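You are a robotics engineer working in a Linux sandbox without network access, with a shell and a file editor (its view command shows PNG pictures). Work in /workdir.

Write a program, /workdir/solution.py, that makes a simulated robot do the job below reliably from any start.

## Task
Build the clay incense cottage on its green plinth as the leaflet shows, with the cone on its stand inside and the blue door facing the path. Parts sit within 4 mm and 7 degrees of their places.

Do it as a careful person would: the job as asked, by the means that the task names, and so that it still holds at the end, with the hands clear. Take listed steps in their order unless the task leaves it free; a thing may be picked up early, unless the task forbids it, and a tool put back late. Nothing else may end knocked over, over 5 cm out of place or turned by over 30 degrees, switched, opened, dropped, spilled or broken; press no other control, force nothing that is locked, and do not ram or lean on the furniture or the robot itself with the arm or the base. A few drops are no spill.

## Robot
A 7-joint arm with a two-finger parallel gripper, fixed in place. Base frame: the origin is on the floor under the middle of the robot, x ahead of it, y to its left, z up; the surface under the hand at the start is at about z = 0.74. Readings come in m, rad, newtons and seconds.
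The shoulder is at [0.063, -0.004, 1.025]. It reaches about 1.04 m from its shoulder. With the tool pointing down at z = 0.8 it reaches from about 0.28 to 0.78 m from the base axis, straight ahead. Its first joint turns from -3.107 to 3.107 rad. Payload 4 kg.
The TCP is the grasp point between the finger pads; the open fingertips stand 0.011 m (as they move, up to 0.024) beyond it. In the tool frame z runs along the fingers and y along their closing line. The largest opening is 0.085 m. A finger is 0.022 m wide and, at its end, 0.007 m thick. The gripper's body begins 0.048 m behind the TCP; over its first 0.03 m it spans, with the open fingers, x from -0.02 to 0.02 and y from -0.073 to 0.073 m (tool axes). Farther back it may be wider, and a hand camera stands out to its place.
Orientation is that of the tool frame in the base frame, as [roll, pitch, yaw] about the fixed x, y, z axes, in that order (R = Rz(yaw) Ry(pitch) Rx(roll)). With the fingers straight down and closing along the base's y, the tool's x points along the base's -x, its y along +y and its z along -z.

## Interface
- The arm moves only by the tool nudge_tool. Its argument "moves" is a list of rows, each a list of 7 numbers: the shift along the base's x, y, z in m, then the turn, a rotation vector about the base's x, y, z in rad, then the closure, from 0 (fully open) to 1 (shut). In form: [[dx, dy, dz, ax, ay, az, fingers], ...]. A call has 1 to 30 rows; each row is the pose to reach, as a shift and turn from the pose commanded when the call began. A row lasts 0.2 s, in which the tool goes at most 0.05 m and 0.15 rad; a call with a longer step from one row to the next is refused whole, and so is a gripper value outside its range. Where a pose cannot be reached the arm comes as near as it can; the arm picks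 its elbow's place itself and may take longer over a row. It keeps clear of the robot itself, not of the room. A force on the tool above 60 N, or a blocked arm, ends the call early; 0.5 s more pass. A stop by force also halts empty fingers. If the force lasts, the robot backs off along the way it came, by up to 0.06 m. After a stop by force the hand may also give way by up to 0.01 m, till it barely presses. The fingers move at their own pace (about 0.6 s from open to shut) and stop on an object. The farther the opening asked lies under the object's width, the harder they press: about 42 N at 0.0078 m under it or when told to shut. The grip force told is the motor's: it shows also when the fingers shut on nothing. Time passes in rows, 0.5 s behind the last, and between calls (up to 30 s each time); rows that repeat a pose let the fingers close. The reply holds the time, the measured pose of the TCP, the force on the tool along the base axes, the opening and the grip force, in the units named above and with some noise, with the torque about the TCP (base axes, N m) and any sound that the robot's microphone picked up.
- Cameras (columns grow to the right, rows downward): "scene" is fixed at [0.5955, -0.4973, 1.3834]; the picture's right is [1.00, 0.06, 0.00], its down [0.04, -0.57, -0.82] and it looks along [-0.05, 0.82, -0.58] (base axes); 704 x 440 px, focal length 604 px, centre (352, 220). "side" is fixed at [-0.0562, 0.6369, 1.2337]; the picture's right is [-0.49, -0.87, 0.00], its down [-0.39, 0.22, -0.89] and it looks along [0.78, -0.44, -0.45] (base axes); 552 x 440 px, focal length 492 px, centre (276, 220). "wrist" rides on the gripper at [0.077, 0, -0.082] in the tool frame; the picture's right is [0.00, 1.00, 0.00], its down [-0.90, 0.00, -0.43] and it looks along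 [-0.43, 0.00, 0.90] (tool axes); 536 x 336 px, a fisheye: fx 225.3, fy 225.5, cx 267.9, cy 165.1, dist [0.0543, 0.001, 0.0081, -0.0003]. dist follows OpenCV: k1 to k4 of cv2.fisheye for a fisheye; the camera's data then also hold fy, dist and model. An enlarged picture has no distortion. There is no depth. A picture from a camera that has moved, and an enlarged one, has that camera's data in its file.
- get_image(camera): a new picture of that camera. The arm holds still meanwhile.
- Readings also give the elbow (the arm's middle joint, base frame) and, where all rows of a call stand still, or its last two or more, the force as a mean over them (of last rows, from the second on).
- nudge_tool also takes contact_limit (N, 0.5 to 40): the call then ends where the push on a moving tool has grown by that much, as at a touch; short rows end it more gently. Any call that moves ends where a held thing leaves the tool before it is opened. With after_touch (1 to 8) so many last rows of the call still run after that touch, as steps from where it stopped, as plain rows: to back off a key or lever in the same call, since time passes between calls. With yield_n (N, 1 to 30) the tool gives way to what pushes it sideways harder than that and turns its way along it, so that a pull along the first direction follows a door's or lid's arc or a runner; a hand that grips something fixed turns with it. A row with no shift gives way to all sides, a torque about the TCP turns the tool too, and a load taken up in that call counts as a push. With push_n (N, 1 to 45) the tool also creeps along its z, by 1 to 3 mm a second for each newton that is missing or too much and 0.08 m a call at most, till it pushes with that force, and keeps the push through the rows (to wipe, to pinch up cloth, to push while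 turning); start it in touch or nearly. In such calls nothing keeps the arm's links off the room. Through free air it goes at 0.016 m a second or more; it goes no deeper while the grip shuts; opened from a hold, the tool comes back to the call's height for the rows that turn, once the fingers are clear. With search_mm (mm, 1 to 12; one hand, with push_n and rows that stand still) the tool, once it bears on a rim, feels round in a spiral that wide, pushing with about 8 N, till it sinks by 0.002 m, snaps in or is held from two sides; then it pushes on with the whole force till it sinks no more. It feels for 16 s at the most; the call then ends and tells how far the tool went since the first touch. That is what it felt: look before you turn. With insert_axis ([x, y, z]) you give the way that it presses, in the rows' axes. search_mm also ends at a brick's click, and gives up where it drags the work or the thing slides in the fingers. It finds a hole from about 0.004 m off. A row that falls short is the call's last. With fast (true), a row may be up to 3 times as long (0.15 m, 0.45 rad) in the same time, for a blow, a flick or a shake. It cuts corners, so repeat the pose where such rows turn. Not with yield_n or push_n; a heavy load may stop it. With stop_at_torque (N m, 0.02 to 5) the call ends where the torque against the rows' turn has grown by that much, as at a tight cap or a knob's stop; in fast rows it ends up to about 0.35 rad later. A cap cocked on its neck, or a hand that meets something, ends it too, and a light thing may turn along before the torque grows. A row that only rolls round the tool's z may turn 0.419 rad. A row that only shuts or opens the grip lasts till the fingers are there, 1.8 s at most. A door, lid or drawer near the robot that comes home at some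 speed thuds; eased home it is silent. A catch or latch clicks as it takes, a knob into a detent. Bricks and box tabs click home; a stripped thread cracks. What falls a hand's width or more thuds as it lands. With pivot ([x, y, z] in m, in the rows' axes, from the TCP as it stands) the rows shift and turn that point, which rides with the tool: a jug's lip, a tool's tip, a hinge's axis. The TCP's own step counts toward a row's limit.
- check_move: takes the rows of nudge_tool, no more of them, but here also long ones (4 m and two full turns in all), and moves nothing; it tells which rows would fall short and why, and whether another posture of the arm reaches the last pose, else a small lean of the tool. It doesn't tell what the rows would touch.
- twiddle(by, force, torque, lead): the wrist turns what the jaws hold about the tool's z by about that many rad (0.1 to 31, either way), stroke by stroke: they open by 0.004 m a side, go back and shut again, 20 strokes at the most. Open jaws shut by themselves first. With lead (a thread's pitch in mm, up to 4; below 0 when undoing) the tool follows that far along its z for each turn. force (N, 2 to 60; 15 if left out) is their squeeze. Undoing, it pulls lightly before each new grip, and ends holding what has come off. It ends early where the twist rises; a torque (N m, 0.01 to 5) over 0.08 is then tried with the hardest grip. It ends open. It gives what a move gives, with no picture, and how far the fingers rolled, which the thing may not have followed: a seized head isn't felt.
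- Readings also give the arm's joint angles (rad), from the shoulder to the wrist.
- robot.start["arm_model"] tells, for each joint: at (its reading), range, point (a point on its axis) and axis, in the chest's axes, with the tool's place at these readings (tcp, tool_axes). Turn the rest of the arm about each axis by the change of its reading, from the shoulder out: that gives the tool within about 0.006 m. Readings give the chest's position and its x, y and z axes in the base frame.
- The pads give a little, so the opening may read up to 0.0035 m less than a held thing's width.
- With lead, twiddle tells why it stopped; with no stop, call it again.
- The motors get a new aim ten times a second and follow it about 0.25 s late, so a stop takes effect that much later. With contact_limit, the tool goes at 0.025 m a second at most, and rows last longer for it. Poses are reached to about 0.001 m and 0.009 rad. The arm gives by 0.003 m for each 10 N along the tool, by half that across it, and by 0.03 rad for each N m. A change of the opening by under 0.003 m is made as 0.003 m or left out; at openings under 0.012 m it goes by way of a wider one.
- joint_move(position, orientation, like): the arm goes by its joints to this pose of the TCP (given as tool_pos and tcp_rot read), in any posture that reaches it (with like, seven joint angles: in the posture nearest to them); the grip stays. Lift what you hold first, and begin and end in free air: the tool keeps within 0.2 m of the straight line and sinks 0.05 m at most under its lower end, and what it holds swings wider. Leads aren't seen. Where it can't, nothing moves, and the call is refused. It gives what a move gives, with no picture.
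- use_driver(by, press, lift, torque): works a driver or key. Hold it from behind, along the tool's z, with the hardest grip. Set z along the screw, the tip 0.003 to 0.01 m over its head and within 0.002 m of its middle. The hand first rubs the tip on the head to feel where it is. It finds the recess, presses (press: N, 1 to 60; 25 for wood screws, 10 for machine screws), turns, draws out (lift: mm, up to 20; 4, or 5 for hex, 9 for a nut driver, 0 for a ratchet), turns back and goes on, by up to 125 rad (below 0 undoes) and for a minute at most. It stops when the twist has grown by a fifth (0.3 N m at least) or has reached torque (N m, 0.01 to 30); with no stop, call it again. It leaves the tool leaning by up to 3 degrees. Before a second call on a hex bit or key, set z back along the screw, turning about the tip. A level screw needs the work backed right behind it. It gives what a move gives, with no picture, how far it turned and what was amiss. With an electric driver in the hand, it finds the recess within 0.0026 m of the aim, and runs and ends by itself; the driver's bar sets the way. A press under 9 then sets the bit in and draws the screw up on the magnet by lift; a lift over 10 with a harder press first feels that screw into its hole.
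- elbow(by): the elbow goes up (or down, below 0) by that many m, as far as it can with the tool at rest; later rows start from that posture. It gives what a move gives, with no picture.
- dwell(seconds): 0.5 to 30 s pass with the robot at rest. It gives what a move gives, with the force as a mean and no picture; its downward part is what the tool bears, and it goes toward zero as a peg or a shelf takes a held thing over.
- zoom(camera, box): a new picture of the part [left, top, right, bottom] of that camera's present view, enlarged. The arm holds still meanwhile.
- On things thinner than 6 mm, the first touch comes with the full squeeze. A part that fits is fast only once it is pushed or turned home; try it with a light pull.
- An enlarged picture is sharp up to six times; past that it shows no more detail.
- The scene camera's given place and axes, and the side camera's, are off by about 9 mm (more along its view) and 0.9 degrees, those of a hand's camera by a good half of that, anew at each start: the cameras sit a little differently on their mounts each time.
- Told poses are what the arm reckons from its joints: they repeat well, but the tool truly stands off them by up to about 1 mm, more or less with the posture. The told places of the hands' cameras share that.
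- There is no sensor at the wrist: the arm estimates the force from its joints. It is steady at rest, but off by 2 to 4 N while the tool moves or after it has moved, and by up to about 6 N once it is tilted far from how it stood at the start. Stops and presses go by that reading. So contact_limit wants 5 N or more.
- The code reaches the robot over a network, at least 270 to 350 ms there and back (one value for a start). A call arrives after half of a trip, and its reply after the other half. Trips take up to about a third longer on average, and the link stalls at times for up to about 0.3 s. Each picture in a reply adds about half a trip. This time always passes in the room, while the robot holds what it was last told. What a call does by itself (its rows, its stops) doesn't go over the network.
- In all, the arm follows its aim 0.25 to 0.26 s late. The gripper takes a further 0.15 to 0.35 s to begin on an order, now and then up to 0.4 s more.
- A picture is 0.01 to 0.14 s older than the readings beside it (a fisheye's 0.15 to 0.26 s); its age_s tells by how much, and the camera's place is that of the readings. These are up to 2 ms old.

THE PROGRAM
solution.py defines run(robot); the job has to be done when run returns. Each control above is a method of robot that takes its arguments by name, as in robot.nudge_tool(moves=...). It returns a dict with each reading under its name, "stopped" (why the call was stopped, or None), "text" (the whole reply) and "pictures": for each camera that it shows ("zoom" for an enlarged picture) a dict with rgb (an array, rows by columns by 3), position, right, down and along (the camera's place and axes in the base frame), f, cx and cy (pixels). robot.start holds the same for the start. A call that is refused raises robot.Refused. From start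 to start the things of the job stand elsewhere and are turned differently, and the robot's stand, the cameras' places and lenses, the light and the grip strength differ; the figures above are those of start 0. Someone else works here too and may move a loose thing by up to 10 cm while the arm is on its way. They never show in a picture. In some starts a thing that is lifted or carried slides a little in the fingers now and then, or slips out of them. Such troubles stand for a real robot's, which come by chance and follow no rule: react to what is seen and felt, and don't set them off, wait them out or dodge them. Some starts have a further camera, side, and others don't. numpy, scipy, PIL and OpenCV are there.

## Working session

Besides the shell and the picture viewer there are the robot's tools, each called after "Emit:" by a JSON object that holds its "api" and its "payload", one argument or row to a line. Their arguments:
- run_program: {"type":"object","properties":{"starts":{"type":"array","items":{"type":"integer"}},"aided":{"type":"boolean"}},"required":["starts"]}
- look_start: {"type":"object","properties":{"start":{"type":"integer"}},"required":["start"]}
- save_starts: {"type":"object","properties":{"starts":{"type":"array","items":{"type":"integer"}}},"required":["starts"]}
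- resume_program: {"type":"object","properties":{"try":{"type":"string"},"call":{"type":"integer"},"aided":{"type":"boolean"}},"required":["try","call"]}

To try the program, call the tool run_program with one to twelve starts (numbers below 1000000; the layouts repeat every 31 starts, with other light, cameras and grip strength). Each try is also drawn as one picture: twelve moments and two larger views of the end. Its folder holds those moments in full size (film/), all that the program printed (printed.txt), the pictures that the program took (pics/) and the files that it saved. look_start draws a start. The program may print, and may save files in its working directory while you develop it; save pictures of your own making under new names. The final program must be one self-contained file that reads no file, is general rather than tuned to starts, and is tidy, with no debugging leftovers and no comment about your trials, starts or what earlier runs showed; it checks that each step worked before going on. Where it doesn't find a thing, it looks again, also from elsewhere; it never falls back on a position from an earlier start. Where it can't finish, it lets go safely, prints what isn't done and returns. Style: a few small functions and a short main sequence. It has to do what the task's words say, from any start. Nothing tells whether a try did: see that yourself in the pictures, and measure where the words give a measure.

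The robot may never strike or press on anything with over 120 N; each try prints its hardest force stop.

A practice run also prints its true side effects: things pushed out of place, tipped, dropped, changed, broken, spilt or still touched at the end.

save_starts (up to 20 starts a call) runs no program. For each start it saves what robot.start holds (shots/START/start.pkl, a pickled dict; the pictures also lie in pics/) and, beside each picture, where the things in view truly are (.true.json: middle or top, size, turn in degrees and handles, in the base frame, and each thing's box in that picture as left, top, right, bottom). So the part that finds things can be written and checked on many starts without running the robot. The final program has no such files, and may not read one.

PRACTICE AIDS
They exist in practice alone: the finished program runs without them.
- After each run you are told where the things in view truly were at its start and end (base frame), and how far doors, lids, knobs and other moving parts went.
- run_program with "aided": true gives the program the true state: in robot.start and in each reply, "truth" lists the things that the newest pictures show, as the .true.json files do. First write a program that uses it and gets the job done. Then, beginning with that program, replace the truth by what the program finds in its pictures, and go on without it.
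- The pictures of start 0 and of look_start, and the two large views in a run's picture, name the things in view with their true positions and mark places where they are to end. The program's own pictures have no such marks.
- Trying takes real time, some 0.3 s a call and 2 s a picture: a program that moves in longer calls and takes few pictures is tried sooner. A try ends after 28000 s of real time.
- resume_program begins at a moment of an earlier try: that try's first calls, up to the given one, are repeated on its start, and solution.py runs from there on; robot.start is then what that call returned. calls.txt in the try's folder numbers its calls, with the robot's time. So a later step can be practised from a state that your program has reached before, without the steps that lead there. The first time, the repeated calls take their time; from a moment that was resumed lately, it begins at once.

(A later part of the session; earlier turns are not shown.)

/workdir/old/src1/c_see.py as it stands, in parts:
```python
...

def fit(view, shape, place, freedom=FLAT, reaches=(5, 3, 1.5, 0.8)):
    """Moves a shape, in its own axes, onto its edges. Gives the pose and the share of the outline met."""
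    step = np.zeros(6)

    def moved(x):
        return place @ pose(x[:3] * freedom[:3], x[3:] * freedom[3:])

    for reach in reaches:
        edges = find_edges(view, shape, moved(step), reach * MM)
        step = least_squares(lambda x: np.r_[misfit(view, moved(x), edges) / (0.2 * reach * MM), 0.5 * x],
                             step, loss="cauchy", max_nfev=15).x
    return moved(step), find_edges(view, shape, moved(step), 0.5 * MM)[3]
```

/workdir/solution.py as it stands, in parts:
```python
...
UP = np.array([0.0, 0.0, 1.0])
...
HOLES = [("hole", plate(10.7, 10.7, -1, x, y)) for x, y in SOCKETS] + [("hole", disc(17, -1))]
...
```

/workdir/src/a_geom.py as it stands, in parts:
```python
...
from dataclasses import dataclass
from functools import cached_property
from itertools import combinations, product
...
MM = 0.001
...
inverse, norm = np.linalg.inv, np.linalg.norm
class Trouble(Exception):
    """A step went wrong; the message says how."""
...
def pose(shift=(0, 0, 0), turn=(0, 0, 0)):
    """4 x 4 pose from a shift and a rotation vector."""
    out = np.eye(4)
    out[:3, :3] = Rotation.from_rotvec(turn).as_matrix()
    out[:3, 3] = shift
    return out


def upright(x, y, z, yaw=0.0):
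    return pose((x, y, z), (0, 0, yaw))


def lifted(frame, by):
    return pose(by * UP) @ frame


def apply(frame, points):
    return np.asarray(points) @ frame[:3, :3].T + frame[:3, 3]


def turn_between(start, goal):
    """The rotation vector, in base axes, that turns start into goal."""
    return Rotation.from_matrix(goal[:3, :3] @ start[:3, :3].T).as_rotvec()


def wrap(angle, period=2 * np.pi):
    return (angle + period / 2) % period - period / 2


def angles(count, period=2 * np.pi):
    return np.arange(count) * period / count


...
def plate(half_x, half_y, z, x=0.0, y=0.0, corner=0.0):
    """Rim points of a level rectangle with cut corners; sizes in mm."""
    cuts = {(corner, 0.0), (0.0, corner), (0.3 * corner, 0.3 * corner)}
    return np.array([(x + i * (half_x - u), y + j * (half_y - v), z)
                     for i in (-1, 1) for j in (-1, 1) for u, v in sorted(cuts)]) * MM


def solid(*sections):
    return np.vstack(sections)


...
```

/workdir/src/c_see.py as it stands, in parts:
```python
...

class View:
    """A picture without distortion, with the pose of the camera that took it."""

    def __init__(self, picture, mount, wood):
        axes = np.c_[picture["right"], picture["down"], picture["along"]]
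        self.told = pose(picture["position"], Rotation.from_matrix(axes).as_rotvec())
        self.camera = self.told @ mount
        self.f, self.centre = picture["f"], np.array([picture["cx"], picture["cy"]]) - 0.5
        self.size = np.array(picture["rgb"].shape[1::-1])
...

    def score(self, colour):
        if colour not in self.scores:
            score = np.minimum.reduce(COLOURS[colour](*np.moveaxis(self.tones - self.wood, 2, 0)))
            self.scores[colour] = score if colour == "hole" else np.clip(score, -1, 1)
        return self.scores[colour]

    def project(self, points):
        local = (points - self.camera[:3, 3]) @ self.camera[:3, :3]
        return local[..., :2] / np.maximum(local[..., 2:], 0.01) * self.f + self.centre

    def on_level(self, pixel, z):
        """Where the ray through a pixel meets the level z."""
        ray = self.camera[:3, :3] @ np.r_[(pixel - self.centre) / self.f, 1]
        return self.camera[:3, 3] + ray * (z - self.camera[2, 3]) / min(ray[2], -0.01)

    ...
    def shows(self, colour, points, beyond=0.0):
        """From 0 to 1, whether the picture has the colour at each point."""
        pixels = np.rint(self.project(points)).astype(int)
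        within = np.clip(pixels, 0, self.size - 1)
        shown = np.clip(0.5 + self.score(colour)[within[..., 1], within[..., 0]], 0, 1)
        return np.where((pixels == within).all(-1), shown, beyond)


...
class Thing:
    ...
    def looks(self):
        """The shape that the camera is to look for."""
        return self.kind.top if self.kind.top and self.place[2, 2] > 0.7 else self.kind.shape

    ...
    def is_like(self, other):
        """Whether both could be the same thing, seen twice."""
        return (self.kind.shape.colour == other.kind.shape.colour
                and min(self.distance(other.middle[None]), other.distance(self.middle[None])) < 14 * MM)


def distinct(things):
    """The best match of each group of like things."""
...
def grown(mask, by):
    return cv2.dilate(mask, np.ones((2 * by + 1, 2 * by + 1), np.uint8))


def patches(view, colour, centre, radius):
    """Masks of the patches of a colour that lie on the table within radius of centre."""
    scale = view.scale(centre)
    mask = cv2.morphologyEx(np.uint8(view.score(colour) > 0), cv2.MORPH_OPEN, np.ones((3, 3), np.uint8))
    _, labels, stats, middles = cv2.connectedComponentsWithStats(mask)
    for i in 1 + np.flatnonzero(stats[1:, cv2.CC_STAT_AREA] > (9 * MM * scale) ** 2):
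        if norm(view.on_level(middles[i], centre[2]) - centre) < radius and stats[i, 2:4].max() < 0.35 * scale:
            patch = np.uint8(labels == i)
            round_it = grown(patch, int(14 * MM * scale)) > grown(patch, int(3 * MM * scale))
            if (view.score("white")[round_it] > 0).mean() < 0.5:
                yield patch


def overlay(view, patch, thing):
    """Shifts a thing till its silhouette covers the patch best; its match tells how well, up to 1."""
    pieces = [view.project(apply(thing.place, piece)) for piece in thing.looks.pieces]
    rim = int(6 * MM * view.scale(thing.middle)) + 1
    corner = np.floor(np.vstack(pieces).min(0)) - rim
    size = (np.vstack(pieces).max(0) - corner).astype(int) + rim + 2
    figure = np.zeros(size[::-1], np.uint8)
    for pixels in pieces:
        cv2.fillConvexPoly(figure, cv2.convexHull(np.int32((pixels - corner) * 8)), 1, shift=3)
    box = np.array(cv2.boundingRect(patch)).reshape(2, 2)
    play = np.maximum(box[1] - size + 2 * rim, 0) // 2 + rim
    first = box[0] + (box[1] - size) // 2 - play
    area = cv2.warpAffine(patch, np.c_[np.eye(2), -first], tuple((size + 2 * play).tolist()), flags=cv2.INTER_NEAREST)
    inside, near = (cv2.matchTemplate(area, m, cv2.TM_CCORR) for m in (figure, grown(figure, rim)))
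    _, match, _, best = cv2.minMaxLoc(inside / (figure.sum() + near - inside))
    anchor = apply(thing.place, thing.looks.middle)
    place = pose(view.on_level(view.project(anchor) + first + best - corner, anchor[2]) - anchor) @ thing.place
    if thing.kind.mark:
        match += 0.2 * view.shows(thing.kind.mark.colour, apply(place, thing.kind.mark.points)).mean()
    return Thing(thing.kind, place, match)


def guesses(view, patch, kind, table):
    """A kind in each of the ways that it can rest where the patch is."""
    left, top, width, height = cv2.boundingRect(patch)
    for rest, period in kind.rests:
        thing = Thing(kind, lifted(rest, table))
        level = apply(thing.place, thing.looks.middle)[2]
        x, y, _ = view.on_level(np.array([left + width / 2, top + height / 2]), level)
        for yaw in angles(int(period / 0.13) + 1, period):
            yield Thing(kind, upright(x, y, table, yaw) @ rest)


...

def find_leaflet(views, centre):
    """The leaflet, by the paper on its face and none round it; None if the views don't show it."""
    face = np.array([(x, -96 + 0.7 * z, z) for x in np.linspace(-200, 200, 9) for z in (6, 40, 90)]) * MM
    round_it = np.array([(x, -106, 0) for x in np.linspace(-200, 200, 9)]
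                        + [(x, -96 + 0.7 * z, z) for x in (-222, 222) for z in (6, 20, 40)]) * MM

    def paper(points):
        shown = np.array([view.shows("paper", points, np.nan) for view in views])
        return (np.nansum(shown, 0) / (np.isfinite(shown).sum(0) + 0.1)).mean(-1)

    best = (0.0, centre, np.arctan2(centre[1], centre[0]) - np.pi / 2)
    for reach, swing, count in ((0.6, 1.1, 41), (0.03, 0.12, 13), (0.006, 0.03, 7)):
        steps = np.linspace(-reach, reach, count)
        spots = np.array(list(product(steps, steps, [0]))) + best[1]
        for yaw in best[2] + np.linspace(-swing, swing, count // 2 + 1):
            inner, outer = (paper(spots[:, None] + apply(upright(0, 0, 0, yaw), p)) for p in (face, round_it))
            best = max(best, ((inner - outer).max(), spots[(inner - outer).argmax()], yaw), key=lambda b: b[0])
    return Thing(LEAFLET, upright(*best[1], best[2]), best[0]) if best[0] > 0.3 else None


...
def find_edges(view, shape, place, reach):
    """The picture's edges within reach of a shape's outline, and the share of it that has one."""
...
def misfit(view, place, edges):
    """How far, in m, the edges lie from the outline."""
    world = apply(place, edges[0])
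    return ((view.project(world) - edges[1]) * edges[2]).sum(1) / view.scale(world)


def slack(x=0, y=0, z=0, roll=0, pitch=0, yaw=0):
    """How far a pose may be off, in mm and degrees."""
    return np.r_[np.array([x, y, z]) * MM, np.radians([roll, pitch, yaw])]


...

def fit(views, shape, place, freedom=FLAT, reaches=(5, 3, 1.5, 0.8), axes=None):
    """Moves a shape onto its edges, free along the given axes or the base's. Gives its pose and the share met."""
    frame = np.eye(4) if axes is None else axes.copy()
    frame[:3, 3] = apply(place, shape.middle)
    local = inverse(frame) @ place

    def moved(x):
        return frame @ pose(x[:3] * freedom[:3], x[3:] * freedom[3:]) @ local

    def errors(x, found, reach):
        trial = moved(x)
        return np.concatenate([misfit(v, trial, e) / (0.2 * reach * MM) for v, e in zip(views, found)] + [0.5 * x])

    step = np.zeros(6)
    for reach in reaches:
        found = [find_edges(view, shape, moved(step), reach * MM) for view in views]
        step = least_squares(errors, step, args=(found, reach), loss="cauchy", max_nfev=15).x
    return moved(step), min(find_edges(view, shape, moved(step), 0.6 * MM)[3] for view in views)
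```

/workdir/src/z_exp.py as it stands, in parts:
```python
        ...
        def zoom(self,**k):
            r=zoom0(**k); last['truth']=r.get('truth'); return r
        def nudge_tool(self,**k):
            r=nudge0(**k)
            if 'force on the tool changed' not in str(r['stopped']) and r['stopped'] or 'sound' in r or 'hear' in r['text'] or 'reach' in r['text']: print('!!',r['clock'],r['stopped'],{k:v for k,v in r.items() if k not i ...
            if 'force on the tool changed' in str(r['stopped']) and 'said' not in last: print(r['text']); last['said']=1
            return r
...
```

```bash
cd /workdir && cp src/d_arm.py old/d_arm_prev.py && cat > src/d_arm.py <<'E'


# ---------------------------------------------------------------- the table and what stands on it

class Bench:
    """The things seen so far. Those built in are kept in the plinth's axes."""

    def __init__(self):
        self.table = 0.74
        self.plinth = self.leaflet = None
        self.loose, self.built = [], []

    def on_plinth(self, thing):
        return Thing(thing.kind, self.plinth.place @ thing.place)

    def screens(self):
        return [self.on_plinth(thing) for thing in self.built] + [self.leaflet] * bool(self.leaflet)

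    def obstacles(self):
        return self.screens() + self.loose + [self.plinth] * bool(self.plinth)

    def in_sight(self, view, thing):
        line = np.linspace(thing.middle, view.camera[:3, 3], 60)
        return all(screen.distance(line) > 5 * MM for screen in self.screens())

    def is_gone(self, view, thing):
        inner = apply(thing.place, 0.7 * thing.looks.points + 0.3 * thing.looks.middle)
        return self.in_sight(view, thing) and view.shows(thing.looks.colour, inner, 1.0).mean() < 0.2

    def update(self, views):
        """Notes the loose things that the views show and forgets those that have gone."""
        found = [thing for view in views for thing in distinct(find_things(view, LOOSE, self.table))
                 if self.in_sight(view, thing)]
        self.loose = distinct(found) + [thing for thing in self.loose if not any(map(thing.is_like, found))
                                        and not any(self.is_gone(view, thing) for view in views)]


def clearance(points, things):
    """How far the points keep from the things, up to 30 mm."""
    least = 30 * MM
    for thing in things:
        near = points[norm(points - thing.middle, axis=1) < thing.kind.shape.radius + least]
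        least = min(least, thing.distance(near)) if len(near) else least
    return least


# ---------------------------------------------------------------- moving

FULL_OPENING = 0.085
FINGERTIP = 0.024  # beyond the TCP, with the fingers nearly shut
DOWN = pose(turn=(np.pi, 0, 0))


def struts(*sections):
    """Points all through the hull of these sections."""
    ends = np.array(list(combinations(solid(*sections), 2)))
    points = np.vstack(np.linspace(ends[:, 0], ends[:, 1], 9))
    return points[np.unique(np.rint(points / (4 * MM)), axis=0, return_index=True)[1]]


@cache
def hand_points(opening):
    """The fingers, the gripper's body, the wrist and its camera, in tool axes."""
    half = opening / MM / 2
    tip = np.sqrt(57.5 ** 2 - (half - 5.5) ** 2) - 33
    pieces = [(plate(20, 43, -48), plate(37.5, 43, -65), plate(37.5, 43, -140)),
              (plate(47, 47, -140, corner=27), plate(47, 47, -300, corner=27)),
              (plate(22, 20, -73, 82), plate(22, 20, -117, 82)),
              (plate(25, 47, -140, 60), plate(25, 47, -170, 60)),
              (plate(14, 18, -62, -50), plate(14, 18, -114, -50))]
    for side in (-1, 1):
        pad, joint = side * (half + 4), plate(16, 8, tip - 48, 0, side * (half + 24))
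        pieces += [(plate(11, 4, tip, 0, pad), plate(11, 4, tip - 37, 0, pad)),
                   (plate(13.5, 4, tip - 18, 0, pad), joint),
                   (joint, plate(20, 25, -68, 0, side * 43), plate(20, 25, -85, 0, side * 43))]
    return np.vstack([struts(*piece) for piece in pieces])


def hand_pose(point, yaw, lean=0.0):
    """Tool pointing down with its camera toward yaw; a lean tips the fingers that way."""
    return upright(*point, yaw) @ pose(turn=(0, -lean, 0)) @ DOWN


def split(tool):
    """A tool pose as its tilt from straight down (a rotation vector) and its yaw."""
    axis = np.array([tool[1, 2], -tool[0, 2], 0])
    tilt = axis / max(norm(axis), 1e-9) * np.arccos(np.clip(-tool[2, 2], -1, 1))
    level = pose(turn=-tilt) @ tool
    return tilt, np.arctan2(level[1, 0], level[0, 0])


def between(start, goal, step):
    """Poses along the straight way to goal, at most a step apart."""
    shift, turn = goal[:3, 3] - start[:3, 3], turn_between(start, goal)
    count = int(max(norm(shift) / step, norm(turn) / 0.13)) + 1
    return [pose(start[:3, 3] + shift * t, turn * t) @ pose(-start[:3, 3]) @ start
            for t in np.linspace(0, 1, count + 1)[1:]]


class Arm:
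    """Absolute moves, clear of the things on the bench, on top of the robot's relative ones."""

    def __init__(self, robot, bench):
        self.robot, self.bench = robot, bench
        model = robot.start["arm_model"]
        joints = np.array(model["point"])
        self.shoulder = np.array(robot.start["chest position"]) + [*joints[0, :2], joints[1, 2]]
        self.hand_length = norm(joints[5] - model["tcp"])
        self.upper, self.lower = norm(joints[[3, 5]] - joints[[1, 3]], axis=1)
        self.bend_limit = model["range"][5][1] - 0.05
        self.asked_opening = FULL_OPENING
        self.held = None  # a thing in tool axes
        self.read(robot.start)
        self.aim = self.now

    def read(self, reply):
        self.now = pose(reply["tool_pos"], Rotation.from_euler("xyz", reply["tcp_rot"]).as_rotvec())
        self.opening, self.roll = reply["opening"], reply["joint angles"][6]

    def bearing(self, point):
        return np.arctan2(point[1] - self.shoulder[1], point[0] - self.shoulder[0])

    def twist(self, tool):
        """Roughly what the last joint reads at this pose."""
        return wrap(split(tool)[1] - self.bearing(tool[:3, 3] - self.hand_length * tool[:3, 2]))

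    def overreach(self, tool):
        """Above 0 where the elbow would have to be straight or the wrist bent to its end; in m."""
        wrist = tool[:3, 3] - self.hand_length * tool[:3, 2] - self.shoulder
        distance = norm(wrist)
        cosine = (self.lower ** 2 + distance ** 2 - self.upper ** 2) / (2 * self.lower * distance)
        slope = np.arcsin(wrist[2] / distance) - np.arccos(np.clip(cosine, -1, 1))
        forearm = np.r_[np.cos(slope) * wrist[:2] / norm(wrist[:2]), np.sin(slope)]
        bend = np.arccos(np.clip(forearm @ tool[:3, 2], -1, 1))
        return max(distance - self.upper - self.lower + 7 * MM, 0.1 * (bend - self.bend_limit))

    def in_reach(self, tool, pivot=None):
        """The pose, tipped outward about the pivot as little as brings it within reach."""
        pivot = tool[:3, 3] if pivot is None else pivot
        bearing = self.bearing(pivot)
        for _ in range(60):
            beyond = self.overreach(tool)
            if beyond <= 0:
                break
            turn = (beyond + MM) * np.array([np.sin(bearing), -np.cos(bearing), 0])
            tool = pose(pivot, turn) @ pose(-pivot) @ tool
        return tool

    def is_free(self, tool, things):
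        """Whether the hand and what it holds pass well over the standing parts and clear of these things."""
        points = hand_points(round(self.opening, 2))
        if self.held:
            points = np.vstack([points, apply(self.held.place, self.held.kind.shape.points)])
        points = apply(tool, points)
        return points[:, 2].min() > self.bench.table + 0.1 and clearance(points, things) > 20 * MM

    def follow(self, way, step=0.045, **options):
        """Goes through the poses. Tells whether a touch ended the move; any other stop is trouble."""
        rows = [row for start, goal in zip([self.aim] + way, way) for row in between(start, goal, step)]
        closure = float(np.clip(1 - self.asked_opening / FULL_OPENING, 0, 1))
        for first in range(0, len(rows), 30):
            batch = rows[first:first + 30]
            reply = self.robot.nudge_tool(moves=[
                [*(row[:3, 3] - self.aim[:3, 3]).tolist(), *turn_between(self.aim, row).tolist(), closure]
                for row in batch], **options)
            self.read(reply)
            stopped = reply["stopped"] or "out of reach" in reply["text"]
            self.aim = self.now if stopped else batch[-1]
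            if self.held and self.opening < 2.5 * MM:
                self.held = None
                raise Trouble("it slipped out of the fingers")
            if "as much as was asked" in str(stopped):
                return True
            if stopped:
                raise Trouble(reply["stopped"] or "a pose was out of reach")
        return False

    def settle(self, goal):
        """Comes to rest at a pose nearby, as exactly as the joints allow."""
        for _ in range(4):
            self.follow([goal, goal], step=10 * MM)
            if norm(self.now[:2, 3] - goal[:2, 3]) < 0.5 * MM:
                return
            self.aim = self.now

    def set_opening(self, opening):
        self.asked_opening = opening
        self.follow([self.aim])

    def crossing(self, goal, height):
        """Poses from over the tool to over goal, at least this high, that never wind the wrist past its end."""
        (tilt0, yaw0), (tilt1, yaw1) = split(self.aim), split(goal)
        swing = self.twist(goal) - self.roll - wrap(self.twist(self.aim) - self.roll)
        swing += wrap(self.bearing(goal[:3, 3]) - self.bearing(self.aim[:3, 3]))
        swing += wrap(yaw1 - yaw0 - swing)
        first, last = (np.maximum(tool[:3, 3], [-np.inf, -np.inf, height]) for tool in (self.aim, goal))
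        count = int(max(norm(last - first) / 0.038, (abs(swing) + norm(tilt1 - tilt0)) / 0.115)) + 1
        for t in np.linspace(0, 1, count + 1):
            yield self.in_reach(pose(first + (last - first) * t, tilt0 + (tilt1 - tilt0) * t)
                                @ hand_pose((0, 0, 0), yaw0 + swing * t))

    def travel(self, goal):
        """Goes up as far as the way is free, across, and down to goal."""
        things = self.bench.obstacles()
        for height in np.arange(min(self.aim[2, 3], goal[2, 3]), 1.25, 0.01):
            if all(self.is_free(tool, things) for tool in self.crossing(goal, height)):
                way = list(self.crossing(goal, height))
                way = between(self.aim, way[0], 0.03) + way[1:] + between(way[-1], goal, 0.03)
                return self.follow([self.in_reach(tool) for tool in way] + [goal])
        raise Trouble("there is no free way for the hand")
E
cat > src/e_eye.py <<'E'


# ---------------------------------------------------------------- the wrist camera

class Eye:
    """Takes enlarged wrist pictures, corrected for how the camera sits on its mount."""

    def __init__(self, robot, arm):
        self.robot, self.arm = robot, arm
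        self.lens = robot.start["pictures"]["wrist"]
        self.told = inverse(arm.now) @ camera_pose(self.lens)
        self.mount = np.eye(4)
        self.wood = np.array([0.16, -0.25, 4.9])

    def shoot(self, target, radius):
        """A view of the ball of this radius round the target."""
        local = apply(inverse(self.arm.now @ self.told @ self.mount), target)
        angle = np.arctan2(norm(local[:2]), local[2])
        middle = local[:2] / (norm(local[:2]) + 1e-9) * angle * (1 + self.lens["dist"][0] * angle ** 2)
        middle = middle * self.lens["f"] + [self.lens["cx"], self.lens["cy"]]
        half = self.lens["f"] * np.arctan(radius / norm(local))
        size = np.array(self.lens["rgb"].shape[1::-1])
        box = np.r_[np.clip(middle - half, 0, size - 20), np.clip(middle + half, 20, size)]
        return View(self.robot.zoom(camera="wrist", box=box.tolist())["pictures"]["zoom"], self, target, radius)

    def look(self, target, radius, yaw=None, height=None, lean=0.0, aside=0.0):
        """Brings the camera over the target, as near the height as is free, and shoots."""
        yaw = self.arm.bearing(target) if yaw is None else yaw
        height = height or max(3 * radius, 0.13)
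        tool = hand_pose((0, 0, 0), yaw, max(lean, np.arctan(radius / height) - 0.33))
        tool[:3, 3] = target + aside * tool[:3, 1] - tool[:3, :3] @ (self.told @ self.mount)[:3, 3]
        things = self.arm.bench.obstacles()
        goals = (self.arm.in_reach(lifted(tool, h), target) for h in np.arange(height, 0.55, 0.01))
        goal = next((goal for goal in goals if self.arm.is_free(goal, things)), None)
        if goal is None:
            raise Trouble("there is no free place to look from")
        self.arm.travel(goal)
        self.arm.follow([goal])
        return self.shoot(target, radius)

    def learn_wood(self, views):
        tones = np.vstack([view.tones[::6, ::6].reshape(-1, 3) for view in views])
        for _ in range(3):
            self.wood = np.median(tones[(abs(tones - self.wood) < [0.06, 0.06, 0.3]).all(1)], 0)

    def calibrate(self, plinth):
        """Finds the mount's error from five looks at the plinth, and gives the plinth's true place."""
        bearing, side = self.arm.bearing(plinth.middle), np.copysign(1.6, self.arm.roll)
        views = [self.look(plinth.middle, 0.12, bearing + twist, height, lean) for twist, height, lean in
                 ((side, 0.22, 0), (0, 0.21, 0), (0, 0.23, 0.55), (0, 0.36, 0.3), (-side, 0.22, 0))]
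        guessed = [distinct(find_things(view, [PLINTH], self.arm.bench.table)) for view in views]
        if not all(guessed):
            raise Trouble("the plinth is not where it was seen")
        seen = [fit(view, HOLES, guess[0].place, slack(20, 20, 20, yaw=20), (8, 5, 3, 1.5))[0]
                for view, guess in zip(views, guessed)]

        def place(x):
            self.mount = pose(x[:3], x[3:6])
            return seen[1] @ upright(*x[6:])

        def errors(x, found, reach):
            frame = place(x)
            return np.concatenate([misfit(view, frame, edges) / (0.2 * reach * MM)
                                   for view, edges in zip(views, found)] + [x[:6] / 0.01])

        x, frames = np.zeros(10), seen
        for reach in (1.5, 1.5, 1, 0.8):
            found = [find_edges(view, HOLES, frame, reach * MM) for view, frame in zip(views, frames)]
            x = least_squares(errors, x, args=(found, reach), loss="soft_l1", x_scale=MM).x
            frames = [place(x)] * len(views)
        if np.sort([find_edges(view, HOLES, frames[0], 0.7 * MM)[3] for view in views])[0] < 0.6:
            self.mount = np.eye(4)
            raise Trouble("the looks at the plinth do not agree")
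        return Thing(PLINTH, frames[0])
E
python - <<'E'
import re
p='/workdir/src/a_geom.py'; s=open(p).read()
s=s.replace("from functools import cached_property","from functools import cache, cached_property"); open(p,'w').write(s)
p='/workdir/src/c_see.py'; s=open(p).read()
a=s.index("class View:"); b=s.index("    def score(self")
s=s[:a]+'''def camera_pose(picture):
    axes = np.c_[picture["right"], picture["down"], picture["along"]]
    return pose(picture["position"], Rotation.from_matrix(axes).as_rotvec())


class View:
    """A picture without distortion of the ball of some radius round a target."""

    def __init__(self, picture, eye, target, radius):
        self.eye, self.target, self.radius, self.told = eye, target, radius, camera_pose(picture)
        self.f, self.centre = picture["f"], np.array([picture["cx"], picture["cy"]]) - 0.5
        self.size = np.array(picture["rgb"].shape[1::-1])
        log = np.log(cv2.GaussianBlur(picture["rgb"].astype(np.float32), (0, 0), 1.0) + 8)
        self.tones = np.dstack([log[..., 0] - log[..., 1], log[..., 2] - log[..., 1], log.mean(2)])
        self.scores = {}

    @property
    def camera(self):
        return self.told @ self.eye.mount

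'''+s[b:]
s=s.replace("self.tones - self.wood","self.tones - self.eye.wood")
a=s.index("def patches("); b=s.index("def overlay(")
s=s[:a]+'''def patches(view, colour):
    """Masks of the patches of a colour round the view's target, but for those set in white."""
    scale = view.scale(view.target)
    mask = cv2.morphologyEx(np.uint8(view.score(colour) > 0), cv2.MORPH_OPEN, np.ones((3, 3), np.uint8))
    _, labels, stats, middles = cv2.connectedComponentsWithStats(mask)
    for i in 1 + np.flatnonzero(stats[1:, cv2.CC_STAT_AREA] > (9 * MM * scale) ** 2):
        off = norm(view.on_level(middles[i], view.target[2]) - view.target)
        if off < 0.88 * view.radius and stats[i, 2:4].max() < 0.35 * scale:
            patch = np.uint8(labels == i)
            round_it = grown(patch, int(14 * MM * scale)) > grown(patch, int(3 * MM * scale))
            if (view.score("white")[round_it] > 0).sum() <= 0.5 * round_it.sum():
                yield patch


'''+s[b:]
a=s.index("def guesses("); b=s.index("def find_leaflet(")
s=s[:a]+'''def guesses(view, patch, kind, rest, period):
    """A kind, resting in one way where the patch is, at each turn that looks different."""
    left, top, width, height = cv2.boundingRect(patch)
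    level = apply(rest, Thing(kind, rest).looks.middle)[2]
    x, y, _ = view.on_level(np.array([left + width / 2, top + height / 2]), level)
    return [Thing(kind, upright(x, y, 0, yaw) @ rest) for yaw in angles(int(period / 0.13) + 1, period)]


def find_things(view, kinds, floor):
    """For each patch in the view, each of the kinds that could make it, in each way of resting on the floor."""
    found = []
    for colour in {(kind.top or kind.shape).colour for kind in kinds}:
        for patch, kind in product(patches(view, colour), kinds):
            size = np.sqrt(patch.sum()) / (2 * kind.shape.radius * view.scale(view.target))
            if (kind.top or kind.shape).colour == colour and 0.1 < size < 1.1:
                for rest, period in kind.rests:
                    tries = guesses(view, patch, kind, lifted(rest, floor), period)
                    found.append(max((overlay(view, patch, guess) for guess in tries), key=lambda t: t.match))
    return [thing for thing in found if thing.match > 0.55]


'''+s[b:]
s=s.replace('def fit(views, shape','def fit(view, shape')
s=s.replace('''    def errors(x, found, reach):
        trial = moved(x)
        return np.concatenate([misfit(v, trial, e) / (0.2 * reach * MM) for v, e in zip(views, found)] + [0.5 * x])
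''','''    def errors(x, edges, reach):
        return np.r_[misfit(view, moved(x), edges) / (0.2 * reach * MM), 0.5 * x]
''')
s=s.replace('''        found = [find_edges(view, shape, moved(step), reach * MM) for view in views]
        step = least_squares(errors, step, args=(found, reach), loss="cauchy", max_nfev=15).x
    return moved(step), min(find_edges(view, shape, moved(step), 0.6 * MM)[3] for view in views)''','''        edges = find_edges(view, shape, moved(step), reach * MM)
        step = least_squares(errors, step, args=(edges, reach), loss="cauchy", max_nfev=15).x
    return moved(step), find_edges(view, shape, moved(step), 0.6 * MM)[3]''')
open(p,'w').write(s)
E
cat > tools/load.py <<'E'
import pickle,sys,numpy as np,cv2,types,time
np.set_printoptions(precision=3,suppress=True,linewidth=200)
ALL=('a_geom','b_shapes','c_see','d_arm','e_eye','f_plan','g_build')
def src(*names):
    m=types.ModuleType('m'); sys.modules['m']=m
    exec(compile(''.join(open(f'/workdir/src/{n}.py').read() for n in names or ALL),'all.py','exec'),m.__dict__); return m
def picture(e):
    t=e['told']; return dict(rgb=e['rgb'],position=t[:3,3],right=t[:3,0],down=t[:3,1],along=t[:3,2],f=e['f'],cx=e['centre'][0]+.5,cy=e['centre'][1]+.5)
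def eye(mount=np.eye(4),wood=(.16,-.25,4.9)): return types.SimpleNamespace(mount=mount,wood=np.array(wood))
E
cat > tools/t4.py <<'E'
import sys; sys.path.insert(0,'tools')
from load import *
m=src('a_geom','b_shapes','c_see','d_arm','e_eye')
K={'stand':m.STAND,'cone':m.CONE,'post':m.POST,'round wall':m.ROUND_WALL,'square wall':m.SQUARE_WALL,'door wall':m.DOOR_WALL,'roof':m.ROOF,'chimney':m.CHIMNEY}
for s in map(int,sys.argv[1:]):
    L=pickle.load(open(f'runs/012_start{s}/log.pkl','rb'))
    E=eye(np.linalg.inv(L[-1]['told'])@L[-1]['camera']); view=lambda e: m.View(picture(e),E,None,0)
    m.Eye.learn_wood(E,[view(e) for e in L if e['tag'].startswith('pre')]); o=[]
    for e in L:
        if e['tag'][:2] not in('A ','B '): continue
        k=K[e['tag'][2:]]; v=view(e); p0=e['tool']@e['held']
        p,q=m.fit(v,k.shape,p0,m.slack(0,1,20),(8,5,3,1.5,.8),e['tool'])
        h=np.linalg.inv(e['tool'])@p
        c=[t for t in e['truth'] or [] if e['tag'][2:].split()[0] in t['name']]
        tr=m.apply(np.linalg.inv(e['tool']),min(c,key=lambda t:np.linalg.norm(np.array(t['centre'])-e['tool'][:3,3]))['centre']) if c else np.full(3,np.nan)
        z=(h-e['held'])[2,3]*1000
        if e['tag'][0]=='A': A=(z,q,tr); continue
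        o.append('%s q%.2f/%.2f A%.1f d%.1f t%.1f'%(e['tag'][2:7],A[1],q,A[0],z-A[0],(tr-A[2])[2]*1000))
    print(s,' | '.join(o))
E
python tools/t4.py 1 2 3 4 5 6
```

```text
1 stand q0.81/0.87 A0.6 d1.1 t0.3 | cone q0.78/0.65 A1.0 d0.5 t0.6 | post q0.93/0.70 A1.1 d0.9 t-0.6 | post q0.91/0.65 A1.7 d0.1 t-0.9 | post q0.91/0.63 A1.8 d0.1 t-0.3 | post q0.94/0.78 A1.6 d0.4 t-0.6 | round q0.61/0.72 A1.9 d-0.0 t0.4 | squar q0.39/0.70 A1.6 d1.0 t-0.0 | squar q0.55/0.70 A1.8 d0.3 t0.2 | door  q0.57/0.64 A1.6 d-0.3 t0.0 | roof q0.87/0.87 A2.4 d0.6 t0.2 | chimn q0.83/0.83 A1.2 d0.3 t-0.7
2 stand q0.89/0.95 A-1.3 d-0.6 t-0.2 | cone q0.62/0.73 A-1.7 d-0.7 t0.5 | post q0.94/0.80 A-0.9 d0.4 t0.0 | post q0.86/0.84 A-1.0 d-0.1 t-0.0 | post q0.89/0.82 A-0.7 d0.8 t-0.1 | post q0.94/0.70 A-1.4 d0.3 t-0.2 | round q0.57/0.64 A-1.3 d-0.0 t-0.1 | squar q0.50/0.50 A-1.0 d-0.3 t0.7 | squar q0.47/0.51 A-11.7 d10.4 t0.2 | door  q0.56/0.66 A-1.3 d-0.2 t0.7 | roof q0.89/0.81 A-0.8 d-0.7 t-0.5 | chimn q0.83/0.79 A-1.3 d-0.2 t0.3
3 stand q0.83/0.69 A0.9 d-0.6 t0.9 | cone q0.75/0.68 A0.7 d-0.4 t0.1 | post q0.83/0.64 A-0.3 d1.7 t0.8 | post q0.86/0.73 A0.7 d-0.1 t-0.6 | post q0.90/0.71 A0.8 d0.1 t0.2 | post q0.91/0.70 A0.5 d-0.4 t-0.6 | round q0.88/0.92 A0.4 d0.5 t0.4 | squar q0.93/0.76 A0.5 d1.1 t-0.2 | squar q0.90/0.80 A0.6 d1.0 t-0.7 | door  q0.91/0.91 A0.8 d-0.2 t-0.4 | roof q0.79/0.83 A0.6 d0.6 t0.2 | chimn q0.82/0.88 A0.1 d0.1 t0.1
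4 stand q0.93/0.88 A-0.4 d-0.1 t0.9 | cone q0.87/0.81 A-1.4 d0.7 t0.4 | post q0.93/0.73 A-0.8 d-0.3 t0.3 | post q0.92/0.53 A-1.1 d-1.3 t-0.3 | post q0.85/0.52 A-0.4 d-1.3 t-0.4 | post q0.83/0.81 A-0.6 d0.9 t1.3 | round q0.75/0.75 A-0.8 d1.6 t-0.2 | squar q0.76/0.84 A-0.5 d-0.7 t0.3 | squar q0.72/0.80 A-0.6 d-0.5 t-0.4 | door  q0.80/0.69 A-0.4 d1.0 t-0.3 | roof q0.70/0.58 A-0.1 d1.8 t0.3 | chimn q0.89/0.83 A-1.3 d0.7 t0.4
5 stand q0.77/0.89 A0.5 d0.3 t0.4 | cone q0.26/0.25 A0.7 d2.0 t121.8 | post q0.93/0.66 A0.6 d0.2 t0.1 | post q0.92/0.86 A0.5 d-0.2 t0.3 | post q0.86/0.83 A0.5 d1.0 t-0.0 | post q0.82/0.61 A0.7 d1.5 t-0.2 | round q0.67/0.69 A0.9 d-0.8 t-0.1 | squar q0.69/0.66 A0.5 d-0.2 t0.4 | squar q0.66/0.71 A0.9 d6.9 t6.2 | door  q0.66/0.64 A0.8 d6.1 t6.7 | roof q0.73/0.57 A0.4 d0.1 t-0.3 | chimn q0.79/0.87 A0.1 d-2.6 t-2.4
6 stand q0.52/0.00 A0.5 d-0.5 t23.7 | cone q0.93/0.85 A0.1 d0.7 t-0.6 | post q0.23/0.00 A-4.7 d4.7 t-5.3 | post q0.91/0.87 A0.9 d0.9 t0.1 | post q0.92/0.57 A0.1 d-0.5 t-0.2 | post q0.93/0.66 A0.7 d-0.6 t0.6 | round q0.88/0.87 A0.8 d1.0 t0.2 | squar q0.85/0.93 A0.8 d-0.3 t-0.1 | squar q0.82/0.88 A0.8 d-0.2 t0.4 | door  q0.84/0.83 A0.5 d1.1 t0.4 | roof q0.89/0.85 A0.6 d-0.1 t-0.5 | chimn q0.80/0.88 A-0.4 d0.9 t0.1
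```

```bash
cd /workdir && cat > src/f_plan.py <<'E'


# ---------------------------------------------------------------- choosing a grip

PLAY = 14 * MM   # the fingers open this much wider than a part
HOVER = 30 * MM  # the hand pauses this far over a grip


@dataclass
class Plan:
    grip: Grip
    pick: np.ndarray  # of the tool
    seat: np.ndarray  # of the part


def grip_pose(part, grip, spin, lean, table):
    """The tool's pose for a grip, raised to keep the fingertips off the table; None if it then misses the part."""
    pads = grip.tip + 11 * MM * abs(np.sin(lean)) + 10 * MM * np.cos(lean)
    tool = part.place @ hand_pose((0, 0, pads), spin, lean) @ pose((0, 0, 10 * MM - FINGERTIP))
    tips = apply(tool, plate(11, grip.width / MM / 2 + 15, FINGERTIP / MM))
    rise = max(table + 2.5 * MM - tips[:, 2].min(), 0)
    return lifted(tool, rise) if rise < 16 * MM and tool[2, 2] < -0.6 else None


def awkwardness(arm, tool, rise, tipping):
    """What it costs to work at this pose and straight over it; infinite where the arm can't."""
    beyond = max(arm.overreach(lifted(tool, rise)), 0)
    if beyond > tipping or abs(arm.twist(tool)) > 2.4 or tool[2, 2] > -0.6:
        return np.inf
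    return np.arccos(-tool[2, 2].clip(-1, 1)) ** 2 + 0.02 * abs(arm.twist(tool)) + 15 * beyond


def tightness(tool, grip, things, table):
    """What it costs to bring the open hand down to this pose; infinite where it would touch."""
    points = apply(tool, hand_points(grip.width + PLAY))
    gap = clearance(np.vstack([points + rise * UP for rise in (0, 0.015, HOVER)]), things)
    return 50 * max(12 * MM - gap, 0) if min(gap, points[:, 2].min() - table + MM) > 2 * MM else np.inf


def plan_grip(arm, part, seats):
    """The easiest grip that takes the part from where it rests to one of the seats, or None."""
    kind, table = part.kind, arm.bench.table
    things = [thing for thing in arm.bench.obstacles() if not thing.is_like(part)]
    tipping = 0.04 if kind.sink > 0.05 else 0.0
    options = []
    for grip in kind.grips:
        for spin, lean in product(grip.spins, np.arange(-9, 10) / 10):
            pick = grip_pose(part, grip, spin, lean, table)
            cost = np.inf if pick is None else awkwardness(arm, pick, HOVER, tipping / 2) + 100 * grip.drop
            for seat in seats if cost < np.inf else ():
                put = lifted(seat @ inverse(part.place) @ pick, grip.drop)
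                options.append((cost + awkwardness(arm, put, kind.sink + 10 * MM - grip.drop, tipping),
                                Plan(grip, pick, seat), put))
    best, least, costs = None, np.inf, {}
    for cost, plan, put in sorted(options, key=lambda option: option[0]):
        if cost >= least:
            break
        for tool in (plan.pick, put):
            key = tuple(tool.round(3).flat)
            if cost < least and key not in costs:
                costs[key] = tightness(tool, plan.grip, things, table)
            cost += costs.get(key, np.inf)
        if cost < least:
            best, least = plan, cost
    return best
E
cat > tools/t5.py <<'E'
import sys,json; sys.path.insert(0,'tools')
from load import *
m=src('a_geom','b_shapes','c_see','d_arm','e_eye','f_plan')
MM=.001
def thing(t):
    k=[k for k in m.LOOSE if k.name in t['name']]
    if not k: return None
    k=k[0]; p=m.upright(*t['centre'][:2],t['foot_top_z'][0],np.radians(t['yaw']))
    if k is m.PLINTH: p=p@m.pose((0,.01,.018))
    return m.Thing(k,p)
def scene(s):
    st=pickle.load(open(f'shots/{s}/start.pkl','rb'))
    T={}
    import glob
    for f in glob.glob(f'shots/{s}/pics/*.true.json'):
        j=json.load(open(f)); j=j if isinstance(j,list) else j.get('things',j)
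        for t in j: T[t['name'],tuple(t['centre'])]=t
    b=m.Bench(); th=[x for x in map(thing,T.values()) if x]
    b.plinth=[t for t in th if t.kind is m.PLINTH][0]; b.loose=[t for t in th if t.kind is not m.PLINTH]
    E=eye(); v=m.View(st['pictures']['scene'],E,None,0)
    px=np.rint(v.project(np.array([b.plinth.middle+[x,y,-.01] for x in np.linspace(-.15,.15,15) for y in np.linspace(-.15,.15,15)]))).astype(int).clip(0,v.size-1)
    E.wood=np.median(v.tones[px[:,1],px[:,0]],0)
    v.scores['paper']=np.clip(np.minimum(15*((v.tones-E.wood)[...,1]-.03),15*(-(v.tones-E.wood)[...,0]-.03)),-1,1)
    return st,b,v
def steps():
    S=[(m.STAND,m.upright(0,0,-.012)),(m.CONE,m.upright(0,0,.007))]+[(m.POST,m.upright(x*MM,y*MM,-.012)) for x,y in m.SOCKETS]
    S+=[(m.ROUND_WALL,m.upright(0,.034,0)),(m.SQUARE_WALL,m.upright(-.042,0,0,np.pi/2)),(m.SQUARE_WALL,m.upright(.042,0,0,np.pi/2)),(m.DOOR_WALL,m.upright(0,-.034,0)),(m.ROOF,m.upright(0,0,.06)),(m.CHIMNEY,m.upright(0,0,.13))]
    return S
if __name__=='__main__':
  for s in map(int,sys.argv[1:]):
    st,b,v=scene(s); arm=m.Arm(types.SimpleNamespace(start=st),b); o=[]; t0=time.time()
    for k,loc in steps():
        c=[t for t in b.loose if t.kind is k]; seat=b.plinth.place@loc
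        if c:
            part=c[0]; pl=m.plan_grip(arm,part,[seat@m.upright(0,0,0,a) for a in m.angles(k.turns)])
            if pl is None: o.append(k.name[:3]+':NONE')
            else:
                put=pl.seat@np.linalg.inv(part.place)@pl.pick; things=[t for t in b.obstacles() if t is not part]
                gaps=[m.clearance(m.apply(t,m.hand_points(pl.grip.width+m.PLAY)),things)*1000 for t in (pl.pick,put)]
                ov=arm.overreach(m.lifted(put,k.sink+.01))*1000
                o.append('%s:%.1f'%(k.name[:3],np.arccos(-pl.pick[2,2]))+('g%d'%min(gaps) if min(gaps)<9 else '')+('o%d'%ov if ov>0 else '')+('E' if pl.grip.drop else ''))
            b.loose.remove(part)
        else: o.append('?')
        b.built.append(m.Thing(k,loc))
    print(s,'r%.2f'%np.linalg.norm(b.plinth.middle[:2]-arm.shoulder[:2]),' '.join(o),'%.0fs'%(time.time()-t0))
E
python tools/t5.py $(seq 0 19)
```

```text
0 r0.68 sta:0.0g5 con:0.1g3 pos:0.3 pos:0.0 pos:0.1 pos:0.1 rou:0.0 squ:0.0 squ:0.0o19 doo:0.0 roo:0.2 chi:0.0g5 5s
1 r0.66 sta:0.0g5 con:0.1g3 pos:0.0 pos:0.0 pos:nan pos:0.0 rou:0.0 squ:0.0 squ:0.0 doo:0.0 roo:0.1 chi:nang5 6s
2 r0.61 sta:0.0g5 con:0.1g3 pos:0.0 pos:0.1 pos:0.0 pos:0.0 rou:0.0 squ:0.0 squ:0.0 doo:0.0 roo:0.0 chi:0.0g5 6s
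3 r0.63 sta:0.3g5 con:0.1g3 pos:0.3 pos:0.0 pos:0.0 pos:0.0 rou:0.0 squ:0.0 squ:0.0 doo:0.0 roo:0.0 chi:0.0g5 5s
4 r0.64 sta:0.0g5 con:0.1g3 pos:0.0 pos:0.0 pos:0.4 pos:0.0 rou:0.0 squ:0.0 squ:0.0 doo:0.0 roo:0.6 chi:0.0g5 5s
5 r0.52 sta:0.0g5 con:0.4g3 pos:0.1 pos:0.0 pos:0.0 pos:0.3 rou:0.0 squ:0.0 squ:0.0 doo:0.0 roo:0.1 chi:nang5 4s
6 r0.57 sta:0.0g5 con:0.1g3 pos:0.0 pos:0.0 pos:0.0 pos:0.0 rou:0.0 squ:0.0 squ:0.0 doo:0.0 roo:0.0 chi:0.0g5 6s
7 r0.55 sta:0.0g5 con:0.1g3 pos:0.0 pos:nan pos:0.0 pos:0.0 rou:0.0 squ:0.0 squ:0.0 doo:0.0 roo:0.3 chi:0.0g5 5s
8 r0.66 sta:0.0g5 con:0.1g3 pos:0.0 pos:0.0 pos:0.0 pos:0.0 rou:0.0 squ:0.0 squ:0.0 doo:0.0 roo:0.4 chi:nang5 5s
9 r0.64 sta:0.0g5 con:0.1g3 pos:nan pos:0.0 pos:0.1 pos:0.0 rou:0.0 squ:0.0 squ:0.0 doo:0.0 roo:0.7 chi:0.0g5 5s
10 r0.61 sta:0.0g5 con:0.1g3 pos:0.0 pos:nan pos:0.0 pos:0.0 rou:0.0 squ:0.0 squ:0.0 doo:0.0 roo:0.2 chi:0.0g5 6s
11 r0.56 sta:0.0g5 con:0.1g3 pos:0.0 pos:0.0 pos:0.0 pos:0.0 rou:0.0 squ:0.0 squ:0.0 doo:0.0 roo:0.0 chi:0.0g5 5s
12 r0.49 sta:0.0g5 con:0.1g3 pos:0.0 pos:nan pos:0.0 pos:0.0 rou:0.0 squ:0.0 squ:0.0 doo:0.0 roo:0.0 chi:0.0g5 6s
13 r0.61 sta:0.0g5 con:0.1g3 pos:0.0 pos:0.0 pos:0.0 pos:0.0 rou:0.0 squ:0.0 squ:0.0 doo:0.0 roo:0.3 chi:0.0g5 5s
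14 r0.62 sta:0.0g5 con:0.1g3 pos:0.0 pos:0.0 pos:0.0 pos:0.0 rou:0.0 squ:0.0 squ:0.0 doo:0.0 roo:0.4 chi:0.0g5 5s
15 r0.63 sta:0.0g5 con:0.1g3 pos:0.0 pos:0.3 pos:nan pos:0.1 rou:0.0 squ:0.0 squ:0.0 doo:0.0 roo:0.2 chi:nang5 5s
16 r0.64 sta:0.0g5 con:0.2g3 pos:0.0 pos:nan pos:0.1 pos:0.0 rou:0.0 squ:0.0 squ:0.0 doo:0.0 roo:0.1 chi:0.0g5 4s
17 r0.53 sta:0.0g5 con:0.1g3 pos:0.0 pos:0.0 pos:0.2 pos:0.0 rou:0.0 squ:0.0 squ:0.0 doo:0.0 roo:0.0 chi:0.0g5 6s
18 r0.66 sta:0.0g5 con:0.1g3 pos:0.0 pos:0.0 pos:nan pos:0.0 rou:0.0 squ:0.0 squ:0.0 doo:0.0 roo:0.1 chi:0.0g5 5s
19 r0.56 sta:0.0g5 con:0.1g3 pos:0.0 pos:0.1 pos:0.0 pos:0.1 rou:0.0 squ:0.0 squ:0.0 doo:0.0 roo:nan chi:0.0g5 5s/workdir/tools/t5.py:41: RuntimeWarning: invalid value encountered in arccos
  o.append('%s:%.1f'%(k.name[:3],np.arccos(-pl.pick[2,2]))+('g%d'%min(gaps) if min(gaps)<9 else '')+('o%d'%ov if ov>0 else '')+('E' if pl.grip.drop else ''))
```

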